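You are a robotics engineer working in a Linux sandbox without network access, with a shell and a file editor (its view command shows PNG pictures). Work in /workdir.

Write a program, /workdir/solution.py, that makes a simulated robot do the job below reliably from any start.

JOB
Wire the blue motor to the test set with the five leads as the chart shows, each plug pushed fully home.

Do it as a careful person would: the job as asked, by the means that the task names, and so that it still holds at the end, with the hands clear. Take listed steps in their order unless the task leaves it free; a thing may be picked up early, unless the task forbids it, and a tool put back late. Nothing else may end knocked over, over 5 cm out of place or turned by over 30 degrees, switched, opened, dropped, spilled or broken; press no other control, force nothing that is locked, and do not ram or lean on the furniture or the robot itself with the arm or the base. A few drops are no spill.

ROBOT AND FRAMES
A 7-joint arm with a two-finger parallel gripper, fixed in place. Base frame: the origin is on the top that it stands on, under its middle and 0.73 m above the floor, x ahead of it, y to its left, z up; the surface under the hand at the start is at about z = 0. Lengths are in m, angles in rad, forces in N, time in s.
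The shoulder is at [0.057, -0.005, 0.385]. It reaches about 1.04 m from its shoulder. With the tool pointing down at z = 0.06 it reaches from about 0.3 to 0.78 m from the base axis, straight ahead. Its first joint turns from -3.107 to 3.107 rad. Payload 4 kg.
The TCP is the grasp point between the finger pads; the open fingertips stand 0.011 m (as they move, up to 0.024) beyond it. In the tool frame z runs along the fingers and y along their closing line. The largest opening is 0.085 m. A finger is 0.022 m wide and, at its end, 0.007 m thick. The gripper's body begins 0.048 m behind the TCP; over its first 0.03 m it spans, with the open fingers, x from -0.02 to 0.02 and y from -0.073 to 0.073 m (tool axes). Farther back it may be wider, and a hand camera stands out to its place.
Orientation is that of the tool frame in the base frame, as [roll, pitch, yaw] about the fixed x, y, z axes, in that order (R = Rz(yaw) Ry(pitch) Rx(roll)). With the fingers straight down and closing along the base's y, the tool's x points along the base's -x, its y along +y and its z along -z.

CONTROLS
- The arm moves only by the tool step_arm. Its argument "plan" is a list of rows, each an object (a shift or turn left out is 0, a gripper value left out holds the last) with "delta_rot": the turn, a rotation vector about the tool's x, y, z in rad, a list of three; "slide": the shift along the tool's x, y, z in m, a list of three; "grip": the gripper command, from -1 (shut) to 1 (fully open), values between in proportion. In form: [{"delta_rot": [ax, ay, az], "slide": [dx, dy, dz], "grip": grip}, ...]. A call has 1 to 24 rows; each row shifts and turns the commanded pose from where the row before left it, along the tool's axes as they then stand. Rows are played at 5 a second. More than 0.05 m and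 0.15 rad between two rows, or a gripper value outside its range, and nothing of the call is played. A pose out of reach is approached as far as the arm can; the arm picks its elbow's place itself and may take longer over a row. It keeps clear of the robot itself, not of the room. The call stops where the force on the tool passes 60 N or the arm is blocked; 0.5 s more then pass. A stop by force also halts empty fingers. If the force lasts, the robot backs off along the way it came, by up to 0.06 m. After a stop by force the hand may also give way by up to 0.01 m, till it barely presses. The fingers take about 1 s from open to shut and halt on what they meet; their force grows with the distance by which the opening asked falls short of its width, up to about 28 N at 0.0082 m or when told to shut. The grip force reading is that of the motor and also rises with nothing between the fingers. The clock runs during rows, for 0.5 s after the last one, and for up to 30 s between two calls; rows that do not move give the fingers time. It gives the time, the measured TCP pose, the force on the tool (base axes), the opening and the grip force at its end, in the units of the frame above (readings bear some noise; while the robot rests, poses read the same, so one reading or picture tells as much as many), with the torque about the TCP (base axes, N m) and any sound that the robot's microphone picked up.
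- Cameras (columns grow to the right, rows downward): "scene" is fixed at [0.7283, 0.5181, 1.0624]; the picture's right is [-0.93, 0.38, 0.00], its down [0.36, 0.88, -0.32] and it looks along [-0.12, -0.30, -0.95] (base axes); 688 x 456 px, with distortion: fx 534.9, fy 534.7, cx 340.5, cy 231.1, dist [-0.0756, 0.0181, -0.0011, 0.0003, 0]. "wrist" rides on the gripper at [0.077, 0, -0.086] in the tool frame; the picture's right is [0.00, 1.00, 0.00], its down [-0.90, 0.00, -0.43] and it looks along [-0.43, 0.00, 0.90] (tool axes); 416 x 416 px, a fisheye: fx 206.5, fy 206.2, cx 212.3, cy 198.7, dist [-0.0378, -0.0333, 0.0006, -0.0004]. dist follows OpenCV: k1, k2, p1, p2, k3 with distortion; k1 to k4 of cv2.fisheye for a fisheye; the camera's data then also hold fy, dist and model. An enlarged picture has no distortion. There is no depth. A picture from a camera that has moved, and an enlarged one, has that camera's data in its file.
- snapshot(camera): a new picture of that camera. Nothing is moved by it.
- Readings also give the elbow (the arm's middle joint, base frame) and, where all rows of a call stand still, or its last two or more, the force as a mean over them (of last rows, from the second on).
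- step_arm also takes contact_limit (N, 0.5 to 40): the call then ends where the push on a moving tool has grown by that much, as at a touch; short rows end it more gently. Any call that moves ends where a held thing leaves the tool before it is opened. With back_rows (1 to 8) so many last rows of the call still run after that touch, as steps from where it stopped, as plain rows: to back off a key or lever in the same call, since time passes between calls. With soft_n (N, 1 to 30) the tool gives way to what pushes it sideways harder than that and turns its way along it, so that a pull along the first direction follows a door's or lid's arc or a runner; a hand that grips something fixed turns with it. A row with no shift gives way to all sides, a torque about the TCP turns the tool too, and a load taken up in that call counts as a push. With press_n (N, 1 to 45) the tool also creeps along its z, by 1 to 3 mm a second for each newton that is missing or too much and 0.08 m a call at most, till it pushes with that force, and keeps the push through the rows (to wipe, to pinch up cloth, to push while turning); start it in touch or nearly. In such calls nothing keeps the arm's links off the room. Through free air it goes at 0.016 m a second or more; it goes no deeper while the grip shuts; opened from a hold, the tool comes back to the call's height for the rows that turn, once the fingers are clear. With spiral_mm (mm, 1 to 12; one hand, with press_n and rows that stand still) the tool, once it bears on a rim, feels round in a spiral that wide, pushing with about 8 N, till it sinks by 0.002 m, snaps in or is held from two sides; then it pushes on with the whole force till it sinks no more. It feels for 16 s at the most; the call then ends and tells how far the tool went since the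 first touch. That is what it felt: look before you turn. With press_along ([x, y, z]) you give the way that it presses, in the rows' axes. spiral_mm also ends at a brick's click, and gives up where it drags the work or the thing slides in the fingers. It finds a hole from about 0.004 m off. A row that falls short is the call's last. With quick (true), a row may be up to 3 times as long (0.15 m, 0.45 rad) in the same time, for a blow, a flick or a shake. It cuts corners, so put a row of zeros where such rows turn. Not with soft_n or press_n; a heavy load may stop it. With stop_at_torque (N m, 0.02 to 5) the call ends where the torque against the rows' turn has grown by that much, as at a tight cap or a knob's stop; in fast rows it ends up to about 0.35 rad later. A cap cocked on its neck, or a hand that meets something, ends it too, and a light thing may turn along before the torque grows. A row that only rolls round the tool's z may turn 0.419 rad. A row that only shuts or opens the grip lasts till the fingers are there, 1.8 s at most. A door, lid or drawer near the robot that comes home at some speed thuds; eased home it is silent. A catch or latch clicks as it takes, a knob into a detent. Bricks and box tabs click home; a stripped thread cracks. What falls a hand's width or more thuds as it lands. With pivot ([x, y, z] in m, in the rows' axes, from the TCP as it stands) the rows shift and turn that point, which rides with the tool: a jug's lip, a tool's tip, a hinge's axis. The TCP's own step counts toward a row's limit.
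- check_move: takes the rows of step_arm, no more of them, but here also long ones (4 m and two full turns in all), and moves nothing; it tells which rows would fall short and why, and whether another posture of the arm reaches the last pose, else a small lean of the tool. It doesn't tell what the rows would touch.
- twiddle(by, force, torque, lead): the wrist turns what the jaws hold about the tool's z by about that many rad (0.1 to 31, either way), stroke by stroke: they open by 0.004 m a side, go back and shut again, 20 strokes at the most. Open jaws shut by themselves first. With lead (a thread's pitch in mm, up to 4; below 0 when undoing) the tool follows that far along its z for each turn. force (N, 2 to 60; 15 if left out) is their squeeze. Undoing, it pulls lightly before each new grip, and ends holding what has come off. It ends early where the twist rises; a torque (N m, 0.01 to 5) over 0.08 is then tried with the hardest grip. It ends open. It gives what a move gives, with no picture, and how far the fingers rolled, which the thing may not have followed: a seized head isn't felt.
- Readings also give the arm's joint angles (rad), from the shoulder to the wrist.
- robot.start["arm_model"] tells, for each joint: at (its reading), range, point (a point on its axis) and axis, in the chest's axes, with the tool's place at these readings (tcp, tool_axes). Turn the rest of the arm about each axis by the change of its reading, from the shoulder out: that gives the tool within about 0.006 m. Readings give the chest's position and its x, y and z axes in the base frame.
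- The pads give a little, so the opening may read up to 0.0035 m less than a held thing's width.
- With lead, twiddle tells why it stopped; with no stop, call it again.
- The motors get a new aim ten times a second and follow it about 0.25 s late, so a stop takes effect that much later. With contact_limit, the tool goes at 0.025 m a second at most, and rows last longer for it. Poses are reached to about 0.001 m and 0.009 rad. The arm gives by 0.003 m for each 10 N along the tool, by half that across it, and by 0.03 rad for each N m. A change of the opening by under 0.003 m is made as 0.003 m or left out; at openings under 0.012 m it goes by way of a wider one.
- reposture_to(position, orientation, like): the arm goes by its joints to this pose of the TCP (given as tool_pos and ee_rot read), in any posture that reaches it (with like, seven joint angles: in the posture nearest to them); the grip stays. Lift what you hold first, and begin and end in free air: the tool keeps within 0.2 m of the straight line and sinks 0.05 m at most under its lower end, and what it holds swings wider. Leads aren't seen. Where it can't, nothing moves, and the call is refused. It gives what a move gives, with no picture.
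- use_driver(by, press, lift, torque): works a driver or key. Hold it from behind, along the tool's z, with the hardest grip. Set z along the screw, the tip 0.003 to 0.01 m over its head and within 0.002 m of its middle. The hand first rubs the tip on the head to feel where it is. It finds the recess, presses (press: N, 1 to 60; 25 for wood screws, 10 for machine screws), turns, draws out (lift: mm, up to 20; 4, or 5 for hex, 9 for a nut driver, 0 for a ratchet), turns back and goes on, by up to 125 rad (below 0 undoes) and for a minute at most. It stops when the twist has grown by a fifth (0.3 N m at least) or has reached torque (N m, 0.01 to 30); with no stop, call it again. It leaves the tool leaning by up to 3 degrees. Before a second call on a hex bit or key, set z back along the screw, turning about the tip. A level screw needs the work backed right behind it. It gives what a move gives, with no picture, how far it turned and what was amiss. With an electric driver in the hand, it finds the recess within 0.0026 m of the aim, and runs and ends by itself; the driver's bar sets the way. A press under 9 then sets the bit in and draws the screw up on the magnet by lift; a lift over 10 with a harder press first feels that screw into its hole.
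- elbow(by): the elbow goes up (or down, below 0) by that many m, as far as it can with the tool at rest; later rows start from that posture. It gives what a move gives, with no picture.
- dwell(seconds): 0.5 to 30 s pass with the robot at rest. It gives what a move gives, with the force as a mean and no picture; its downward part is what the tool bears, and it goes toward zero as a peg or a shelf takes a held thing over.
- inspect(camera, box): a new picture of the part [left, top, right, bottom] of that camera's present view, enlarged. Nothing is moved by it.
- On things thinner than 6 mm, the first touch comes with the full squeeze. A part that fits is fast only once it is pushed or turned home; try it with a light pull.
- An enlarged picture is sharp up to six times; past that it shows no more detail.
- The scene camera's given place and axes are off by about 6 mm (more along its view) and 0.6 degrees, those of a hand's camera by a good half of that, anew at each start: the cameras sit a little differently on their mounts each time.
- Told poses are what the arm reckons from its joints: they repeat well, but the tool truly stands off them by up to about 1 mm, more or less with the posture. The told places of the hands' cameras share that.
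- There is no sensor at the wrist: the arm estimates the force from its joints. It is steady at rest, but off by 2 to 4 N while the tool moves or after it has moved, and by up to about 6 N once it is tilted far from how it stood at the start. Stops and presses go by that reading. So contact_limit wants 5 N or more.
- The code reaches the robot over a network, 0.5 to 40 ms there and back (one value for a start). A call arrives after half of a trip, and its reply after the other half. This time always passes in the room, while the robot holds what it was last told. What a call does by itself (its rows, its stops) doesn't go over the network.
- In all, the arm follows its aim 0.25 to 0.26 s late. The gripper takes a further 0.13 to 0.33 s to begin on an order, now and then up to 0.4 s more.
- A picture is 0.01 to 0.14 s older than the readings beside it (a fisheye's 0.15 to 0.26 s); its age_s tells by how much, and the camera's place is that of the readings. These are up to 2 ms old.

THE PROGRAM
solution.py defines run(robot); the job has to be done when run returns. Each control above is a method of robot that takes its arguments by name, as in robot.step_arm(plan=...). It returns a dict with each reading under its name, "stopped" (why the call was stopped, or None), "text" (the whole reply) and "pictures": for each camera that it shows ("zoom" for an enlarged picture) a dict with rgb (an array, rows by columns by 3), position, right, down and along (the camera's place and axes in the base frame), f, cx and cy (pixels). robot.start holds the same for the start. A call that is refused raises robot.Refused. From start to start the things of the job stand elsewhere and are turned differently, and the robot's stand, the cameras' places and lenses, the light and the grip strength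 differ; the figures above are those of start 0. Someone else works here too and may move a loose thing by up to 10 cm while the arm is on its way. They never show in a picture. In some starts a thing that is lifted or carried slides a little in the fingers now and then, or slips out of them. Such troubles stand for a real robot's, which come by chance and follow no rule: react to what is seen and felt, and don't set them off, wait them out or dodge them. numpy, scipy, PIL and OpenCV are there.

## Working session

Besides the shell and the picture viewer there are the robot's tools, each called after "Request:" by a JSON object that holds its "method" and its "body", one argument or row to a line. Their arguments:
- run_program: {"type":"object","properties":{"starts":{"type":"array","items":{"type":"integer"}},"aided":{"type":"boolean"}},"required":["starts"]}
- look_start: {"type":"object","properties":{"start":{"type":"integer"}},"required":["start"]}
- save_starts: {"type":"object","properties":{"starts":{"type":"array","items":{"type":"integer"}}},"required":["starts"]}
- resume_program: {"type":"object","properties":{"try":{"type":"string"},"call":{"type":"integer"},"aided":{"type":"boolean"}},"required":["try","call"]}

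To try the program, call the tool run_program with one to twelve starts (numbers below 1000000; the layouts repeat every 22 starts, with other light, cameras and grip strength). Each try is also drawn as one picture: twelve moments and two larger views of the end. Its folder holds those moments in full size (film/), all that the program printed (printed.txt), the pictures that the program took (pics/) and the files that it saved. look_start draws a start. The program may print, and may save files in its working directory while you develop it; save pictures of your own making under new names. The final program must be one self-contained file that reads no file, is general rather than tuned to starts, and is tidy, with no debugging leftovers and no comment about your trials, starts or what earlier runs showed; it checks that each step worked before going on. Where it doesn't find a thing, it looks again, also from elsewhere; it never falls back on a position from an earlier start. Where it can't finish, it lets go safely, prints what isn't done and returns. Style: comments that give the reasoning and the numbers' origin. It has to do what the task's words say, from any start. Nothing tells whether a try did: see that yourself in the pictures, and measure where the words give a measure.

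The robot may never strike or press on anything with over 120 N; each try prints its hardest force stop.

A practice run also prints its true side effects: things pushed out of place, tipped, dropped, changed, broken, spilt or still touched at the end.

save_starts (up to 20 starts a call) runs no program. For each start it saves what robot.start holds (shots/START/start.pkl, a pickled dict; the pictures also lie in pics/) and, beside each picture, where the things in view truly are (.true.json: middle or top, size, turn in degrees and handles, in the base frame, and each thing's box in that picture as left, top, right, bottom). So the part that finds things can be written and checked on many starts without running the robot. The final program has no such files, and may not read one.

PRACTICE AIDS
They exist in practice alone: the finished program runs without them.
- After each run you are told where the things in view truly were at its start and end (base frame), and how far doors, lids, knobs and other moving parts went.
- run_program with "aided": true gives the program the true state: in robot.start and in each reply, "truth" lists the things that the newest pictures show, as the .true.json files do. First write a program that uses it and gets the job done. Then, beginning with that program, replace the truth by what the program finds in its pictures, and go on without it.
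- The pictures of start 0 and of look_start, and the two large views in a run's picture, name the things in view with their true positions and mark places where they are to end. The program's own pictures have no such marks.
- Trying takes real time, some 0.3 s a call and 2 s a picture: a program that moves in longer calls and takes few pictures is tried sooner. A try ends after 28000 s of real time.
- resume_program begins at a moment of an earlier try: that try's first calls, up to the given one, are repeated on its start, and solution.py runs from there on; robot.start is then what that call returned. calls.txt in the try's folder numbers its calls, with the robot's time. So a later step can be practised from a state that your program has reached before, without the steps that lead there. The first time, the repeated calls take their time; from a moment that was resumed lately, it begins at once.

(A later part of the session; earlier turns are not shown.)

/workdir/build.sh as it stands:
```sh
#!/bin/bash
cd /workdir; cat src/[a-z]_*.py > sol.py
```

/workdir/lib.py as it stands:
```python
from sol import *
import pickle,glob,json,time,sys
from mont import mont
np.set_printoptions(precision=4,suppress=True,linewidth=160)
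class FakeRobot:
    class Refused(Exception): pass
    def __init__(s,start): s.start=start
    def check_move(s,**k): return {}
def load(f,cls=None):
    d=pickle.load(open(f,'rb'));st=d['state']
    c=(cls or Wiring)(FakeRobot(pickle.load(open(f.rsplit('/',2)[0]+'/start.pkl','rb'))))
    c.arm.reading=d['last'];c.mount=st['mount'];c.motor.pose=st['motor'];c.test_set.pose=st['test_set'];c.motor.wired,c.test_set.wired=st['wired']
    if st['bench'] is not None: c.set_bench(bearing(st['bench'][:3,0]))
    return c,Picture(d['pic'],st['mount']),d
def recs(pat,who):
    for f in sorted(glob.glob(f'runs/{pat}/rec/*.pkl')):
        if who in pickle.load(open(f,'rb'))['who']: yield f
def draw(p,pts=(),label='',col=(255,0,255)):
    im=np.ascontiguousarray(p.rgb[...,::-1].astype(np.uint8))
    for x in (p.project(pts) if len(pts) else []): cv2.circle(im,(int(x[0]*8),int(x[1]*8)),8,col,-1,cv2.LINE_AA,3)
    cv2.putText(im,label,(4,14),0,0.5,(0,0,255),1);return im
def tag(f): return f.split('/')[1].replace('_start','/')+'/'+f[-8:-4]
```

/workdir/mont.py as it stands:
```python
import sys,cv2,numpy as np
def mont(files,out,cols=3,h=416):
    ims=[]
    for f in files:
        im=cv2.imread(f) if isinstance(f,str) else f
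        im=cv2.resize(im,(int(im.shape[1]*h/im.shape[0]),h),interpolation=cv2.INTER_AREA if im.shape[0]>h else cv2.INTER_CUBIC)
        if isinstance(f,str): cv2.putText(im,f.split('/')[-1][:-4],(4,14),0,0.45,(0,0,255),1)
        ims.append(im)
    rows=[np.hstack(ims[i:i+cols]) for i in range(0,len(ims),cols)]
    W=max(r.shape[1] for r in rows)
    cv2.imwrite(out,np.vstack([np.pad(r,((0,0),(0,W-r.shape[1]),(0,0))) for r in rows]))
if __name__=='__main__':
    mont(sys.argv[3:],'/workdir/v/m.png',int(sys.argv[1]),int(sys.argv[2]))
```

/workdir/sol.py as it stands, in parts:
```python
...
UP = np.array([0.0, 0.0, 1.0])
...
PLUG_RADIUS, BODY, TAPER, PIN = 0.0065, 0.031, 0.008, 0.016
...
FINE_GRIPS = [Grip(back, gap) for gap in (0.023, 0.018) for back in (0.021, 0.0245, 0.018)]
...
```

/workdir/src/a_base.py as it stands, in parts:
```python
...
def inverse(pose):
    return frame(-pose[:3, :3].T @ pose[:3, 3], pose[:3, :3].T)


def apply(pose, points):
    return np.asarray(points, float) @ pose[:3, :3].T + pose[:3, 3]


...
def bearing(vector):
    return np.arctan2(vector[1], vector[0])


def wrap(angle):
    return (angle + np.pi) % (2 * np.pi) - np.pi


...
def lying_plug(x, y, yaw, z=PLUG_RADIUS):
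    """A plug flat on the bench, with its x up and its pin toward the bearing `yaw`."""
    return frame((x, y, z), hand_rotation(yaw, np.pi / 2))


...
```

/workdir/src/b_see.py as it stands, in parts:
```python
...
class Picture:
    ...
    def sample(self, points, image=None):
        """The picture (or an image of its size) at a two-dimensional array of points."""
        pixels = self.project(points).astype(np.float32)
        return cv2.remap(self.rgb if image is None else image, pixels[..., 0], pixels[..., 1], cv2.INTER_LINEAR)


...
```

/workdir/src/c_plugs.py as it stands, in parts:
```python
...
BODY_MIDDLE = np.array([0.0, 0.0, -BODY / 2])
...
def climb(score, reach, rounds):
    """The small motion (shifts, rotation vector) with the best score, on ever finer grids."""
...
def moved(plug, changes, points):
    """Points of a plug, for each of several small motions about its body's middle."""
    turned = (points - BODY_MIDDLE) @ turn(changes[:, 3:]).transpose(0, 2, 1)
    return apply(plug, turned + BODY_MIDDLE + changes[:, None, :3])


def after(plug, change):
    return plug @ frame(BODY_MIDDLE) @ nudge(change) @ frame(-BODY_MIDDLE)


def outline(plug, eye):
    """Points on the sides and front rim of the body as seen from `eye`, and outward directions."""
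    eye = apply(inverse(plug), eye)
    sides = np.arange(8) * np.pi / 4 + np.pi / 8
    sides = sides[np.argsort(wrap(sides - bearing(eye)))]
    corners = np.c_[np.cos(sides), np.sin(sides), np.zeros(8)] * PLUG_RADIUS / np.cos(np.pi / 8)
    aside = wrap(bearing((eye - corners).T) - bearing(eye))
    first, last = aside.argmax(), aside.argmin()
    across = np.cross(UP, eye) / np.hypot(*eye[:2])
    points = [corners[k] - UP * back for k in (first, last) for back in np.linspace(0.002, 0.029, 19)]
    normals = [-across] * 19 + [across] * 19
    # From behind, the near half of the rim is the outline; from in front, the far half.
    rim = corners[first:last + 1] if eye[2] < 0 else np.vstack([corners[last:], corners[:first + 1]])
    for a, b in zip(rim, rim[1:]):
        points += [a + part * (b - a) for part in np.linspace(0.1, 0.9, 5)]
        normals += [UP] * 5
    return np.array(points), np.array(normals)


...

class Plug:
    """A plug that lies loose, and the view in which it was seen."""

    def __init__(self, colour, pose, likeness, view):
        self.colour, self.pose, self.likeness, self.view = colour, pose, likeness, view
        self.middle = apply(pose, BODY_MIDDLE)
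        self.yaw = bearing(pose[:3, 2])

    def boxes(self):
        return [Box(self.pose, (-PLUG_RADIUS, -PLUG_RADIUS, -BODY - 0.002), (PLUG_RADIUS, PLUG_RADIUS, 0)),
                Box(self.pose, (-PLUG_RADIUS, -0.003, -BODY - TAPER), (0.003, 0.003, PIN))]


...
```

View /workdir/v/m.png

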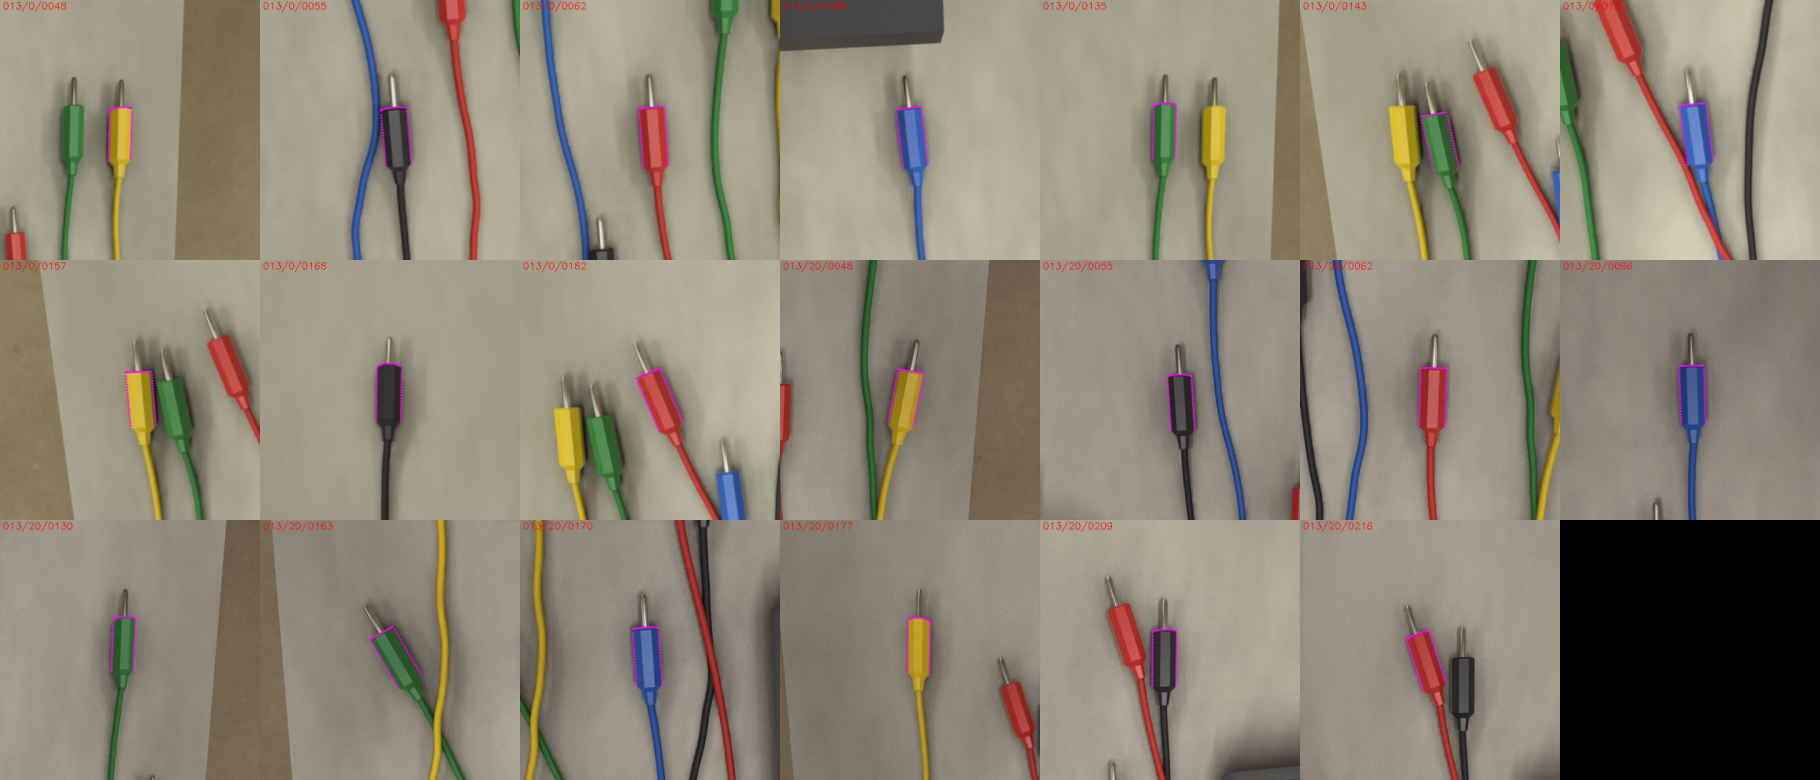

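View /workdir/v/n.png

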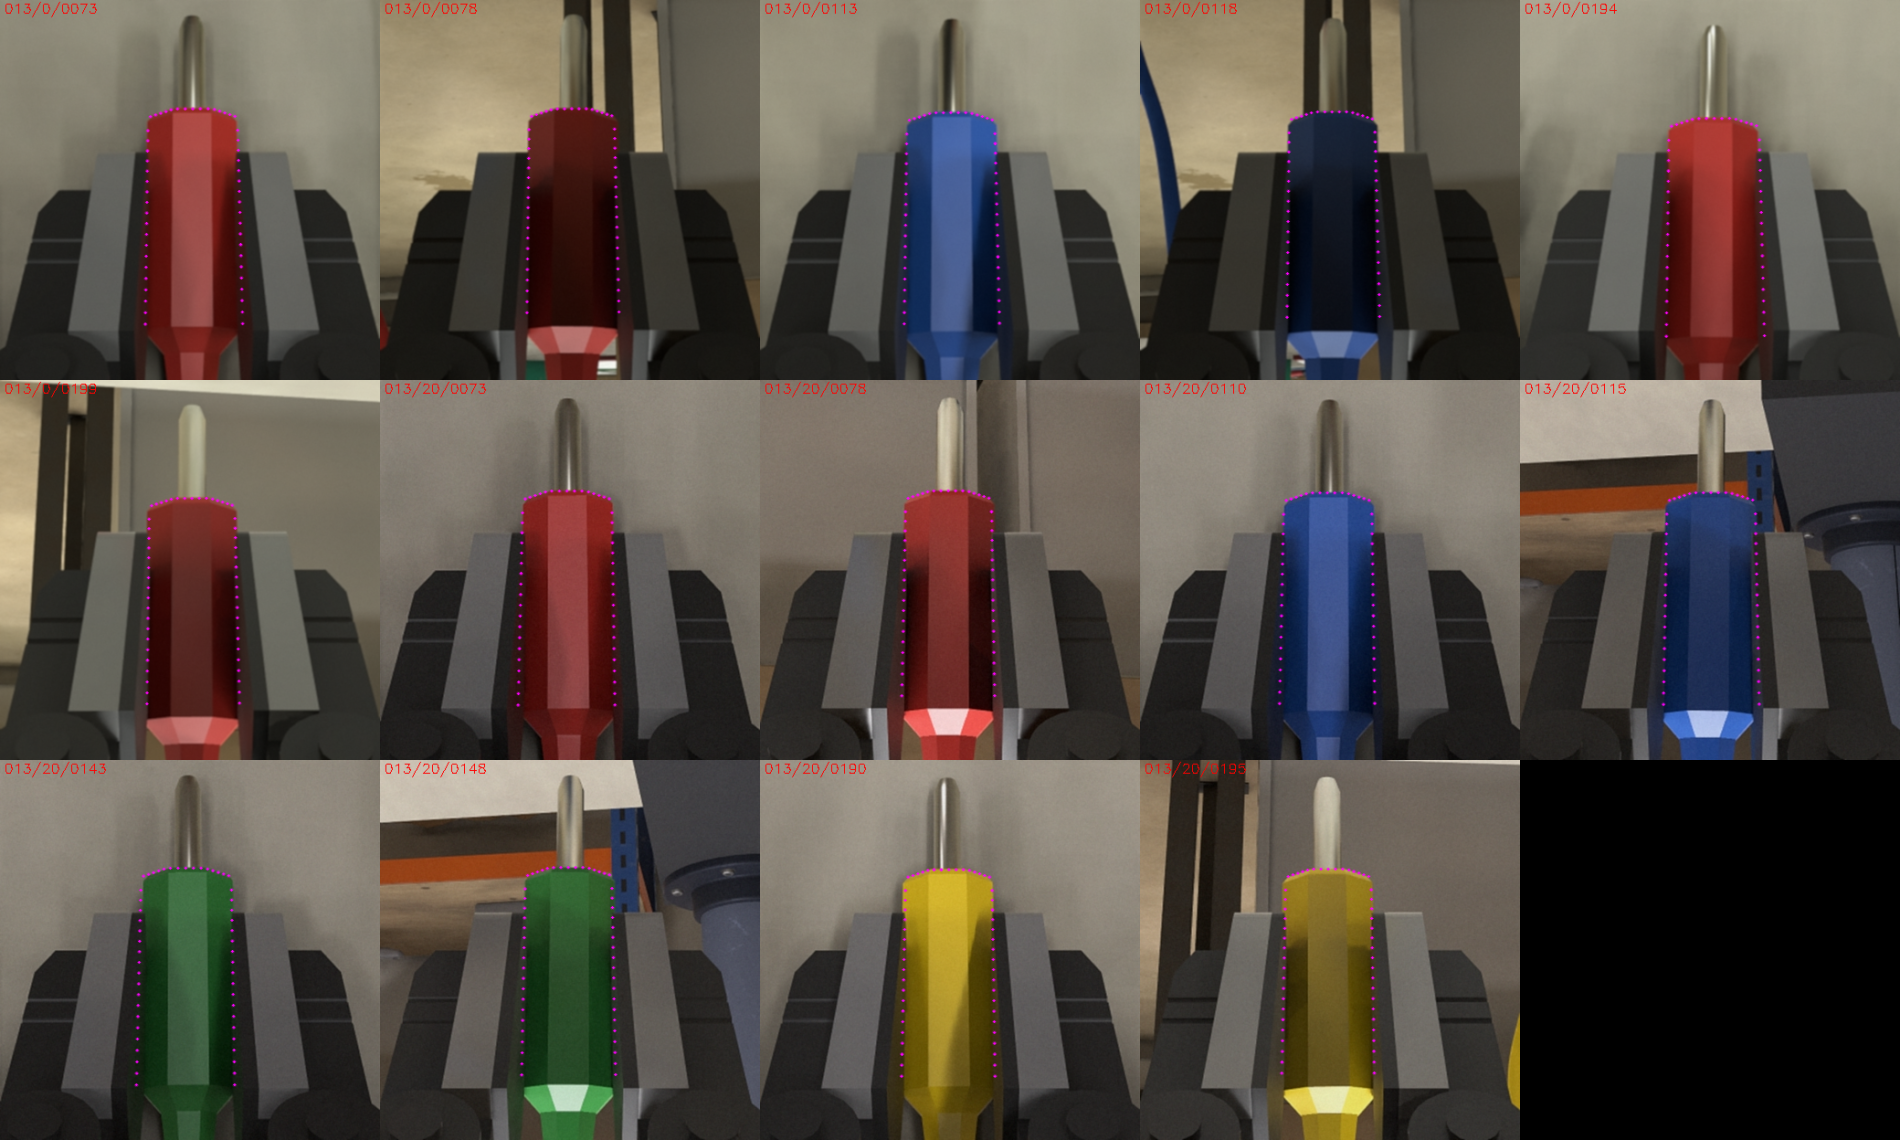

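```bash
cd /workdir && python3 - <<'EOF'
p='src/c_plugs.py';s=open(p).read()
a=s.index('def outline');b=s.index('class Plug:')
s=s[:a]+'''def outline(plug, eye, side_length):
    """Points on the body's edges as seen from `eye`, and directions across them.

    These are its sides for `side_length` from the front, its front rim and its rear rim.
    """
    eye = apply(inverse(plug), eye)
    angles = np.arange(8) * np.pi / 4 + np.pi / 8
    angles = angles[np.argsort(wrap(angles - bearing(eye)))]
    corners = np.c_[np.cos(angles), np.sin(angles), np.zeros(8)] * PLUG_RADIUS / np.cos(np.pi / 8)
    aside = wrap(bearing((eye - corners).T) - bearing(eye))
    first, last = aside.argmax(), aside.argmin()
    across = np.cross(UP, eye) / np.hypot(*eye[:2])
    sides = [corners[k] - UP * back for k in (first, last) for back in np.arange(0.002, side_length, 0.0015)]
    near, far = corners[first:last + 1], np.vstack([corners[last:], corners[:first + 1]])
    # From behind, the near half of the front rim is the outline; from in front, the far half.
    rims = [a + part * (b - a) for rim in (near if eye[2] < 0 else far, near - UP * BODY)
            for a, b in zip(rim, rim[1:]) for part in np.linspace(0.1, 0.9, 5)]
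    return np.array(sides + rims), np.array([across] * len(sides) + [UP] * len(rims))


def edge_strengths(picture, plug, side_length, width):
    """A function that tells, for small motions of the plug, the contrast at each outline point."""
    points, across = outline(plug, picture.pose[:3, 3], side_length)
    pixel = np.linalg.norm(plug[:3, 3] - picture.pose[:3, 3]) / picture.focal[0]
    width = max(width, 1.5 * pixel)
    smooth = cv2.GaussianBlur(np.sqrt(picture.rgb), (0, 0), 0.6 * width / pixel)

    def strengths(changes):
        one, other = (picture.sample(moved(plug, changes, points + side * width * across), smooth) for side in (-1, 1))
        # The root keeps a few strong foreign edges from outvoting the many right ones.
        return np.sqrt(np.linalg.norm(one - other, axis=2))

    return strengths


def fit_outline(picture, plug, reach, side_length=BODY):
    """The pose within about `reach` at which the plug's outline lies on the picture's edges."""
    for width, part in ((0.0008, 1.0), (0.0003, 0.3)):
        strengths = edge_strengths(picture, plug, side_length, width)
        plug = after(plug, climb(lambda changes: strengths(changes).sum(1), np.array(reach) * part, 4))
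    return plug


def fit_held(picture, plug):
    """Where a plug really is that should be at that pose between the pads.

    The pads leave it free to slide and to swing in their plane.  The camera lies in that
    plane, so it sees the swing only as a change of length.  A shift in depth that explains
    the length puts the pin's tip where the swing does, within a tenth; so shifts will do.
    """
    ray = apply(inverse(plug), picture.pose[:3, 3]) - BODY_MIDDLE
    changes = np.array([np.r_[depth * ray / np.linalg.norm(ray) + UP * along, 0, 0, 0]
                        for depth in np.arange(-0.008, 0.0081, 0.001) for along in np.arange(-0.01, 0.0101, 0.0004)])
    # The sides mirror in the pads, so only their first 0.007 m count.
    rims = edge_strengths(picture, plug, 0.0, 0.0004)(changes).reshape(len(changes), 2, -1).mean(2)
    plug = after(plug, changes[rims.prod(1).argmax()])
    return fit_outline(picture, plug, (0.001, 0.0008, 0.0005, 0, 0, 0), side_length=0.007)


'''+s[b:]
open(p,'w').write(s)
EOF
./build.sh; cat > t.py <<'EOF'
from lib import *
ims=[]
for f in recs('013*','held_pose'):
    c,p,d=load(f);pl=lying_plug(0,0,0);held=inverse(FINE_GRIPS[0].pose(pl))@pl
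    pose=fit_held(p,c.arm.pose@held);print(tag(f),(inverse(c.arm.pose@held)@pose)[:3,3]*1000)
    ims.append(draw(p,apply(pose,outline(pose,p.pose[:3,3],0.007)[0]),tag(f)))
ims=ims[:4]
for f in recs('013_start0','pick_up/look_closer'):
    c,p,d=load(f);ims.append(draw(p,[],tag(f)))
mont(ims,'v/n.png',4,380)
EOF
python3 t.py; grep -B14 "black plug has moved" runs/013_start0/log.txt | cut -c1-200
```

```text
013/0/0073 [-4.9424  0.269   2.4787]
013/0/0078 [-5.6429  0.5729  2.6264]
013/0/0113 [-5.6589  0.4193  1.7587]
013/0/0118 [-5.412   0.4348  2.093 ]
013/0/0194 [10.2177  1.0756 -4.9375]
013/0/0199 [-6.6124  0.114   1.3781]
013/20/0073 [-5.8058 -0.4235  1.9986]
013/20/0078 [-5.9566  0.0514  2.3792]
013/20/0110 [-5.8802 -0.219   1.6948]
013/20/0115 [-6.3453 -0.1105  2.2337]
013/20/0143 [-5.9685 -0.3651  2.3448]
013/20/0148 [-6.1791 -0.0131  3.0679]
013/20/0190 [-3.6398  0.426  -4.6603]
013/20/0195 [-5.9444 -0.229   2.8375]
===== black test set
160 step t 216.8 p [0.756, 0.2179, 0.2812] F [-2.2, -1.7, -1.6] gap 0.0299 q [0.4, 1.1, 0.4, 0.6, -0.3, 1.4, -0.3] travel/move/attempt/<genexpr>/play 
161 step t 217.5 p [0.7551, 0.2185, 0.2809] F [-1.8, 1.5, -0.4] gap 0.0299 q [0.4, 1.0, 0.4, 0.6, -0.3, 1.4, -0.3] /go_to/move/attempt/<genexpr>/play 
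162 dwel t 218.6 p [0.7552, 0.2184, 0.2812] F [-1.8, 1.5, -0.3] gap 0.0299 q [0.4, 1.0, 0.4, 0.6, -0.3, 1.4, -0.3] plug/overlook/look_down/go_to/rest 
163 pic wrist f 206.5 wire/find_plug/overlook/snapshot
165 step t 221.0 p [0.7809, 0.1893, 0.2767] F [0.1, -0.1, -3.1] gap 0.0299 q [0.7, 0.9, 0.7, 1.2, -0.5, 0.7, -0.0] travel/move/attempt/<genexpr>/play 
166 step t 221.7 p [0.781, 0.1874, 0.2514] F [-0.2, -0.2, -1.5] gap 0.0299 q [0.6, 0.9, 0.7, 1.2, -0.6, 0.7, -0.0] /go_to/move/attempt/<genexpr>/play 
167 dwel t 222.8 p [0.7809, 0.1872, 0.2497] F [0.4, 0.0, -1.3] gap 0.0299 q [0.6, 0.9, 0.7, 1.2, -0.6, 0.6, -0.0] ire/find_plug/look_down/go_to/rest 
168 pic zoom f 1102.6 wire/find_plug/look_closer/enlarge
169 repo t 224.9 p [0.9166, 0.1823, 0.2737] F [-0.9, -0.6, -1.4] gap 0.0299 q [0.5, 1.1, 0.6, 0.9, -0.4, 0.5, -0.2] wire/approach/travel/reposture 
171 step t 226.1 p [0.9166, 0.1823, 0.2742] F [-0.3, 0.1, -1.3] gap 0.04 q [0.5, 1.1, 0.6, 0.9, -0.4, 0.5, -0.2] wire/pick_up/open_to/play 
172 step t 228.0 p [0.9179, 0.1819, 0.0688] F [-1.8, 0.8, -2.3] gap 0.04 q [0.5, 1.4, 0.6, 0.9, -0.5, 0.2, -0.2] ick_up/move/attempt/<genexpr>/play 
173 dwel t 229.1 p [0.918, 0.1819, 0.0693] F [-1.8, 1.4, -1.7] gap 0.04 q [0.5, 1.4, 0.6, 0.9, -0.5, 0.2, -0.2] wire/pick_up/rest 
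174 pic zoom f 697.5 wire/pick_up/look_closer/enlarge
TROUBLE the black plug has moved
```

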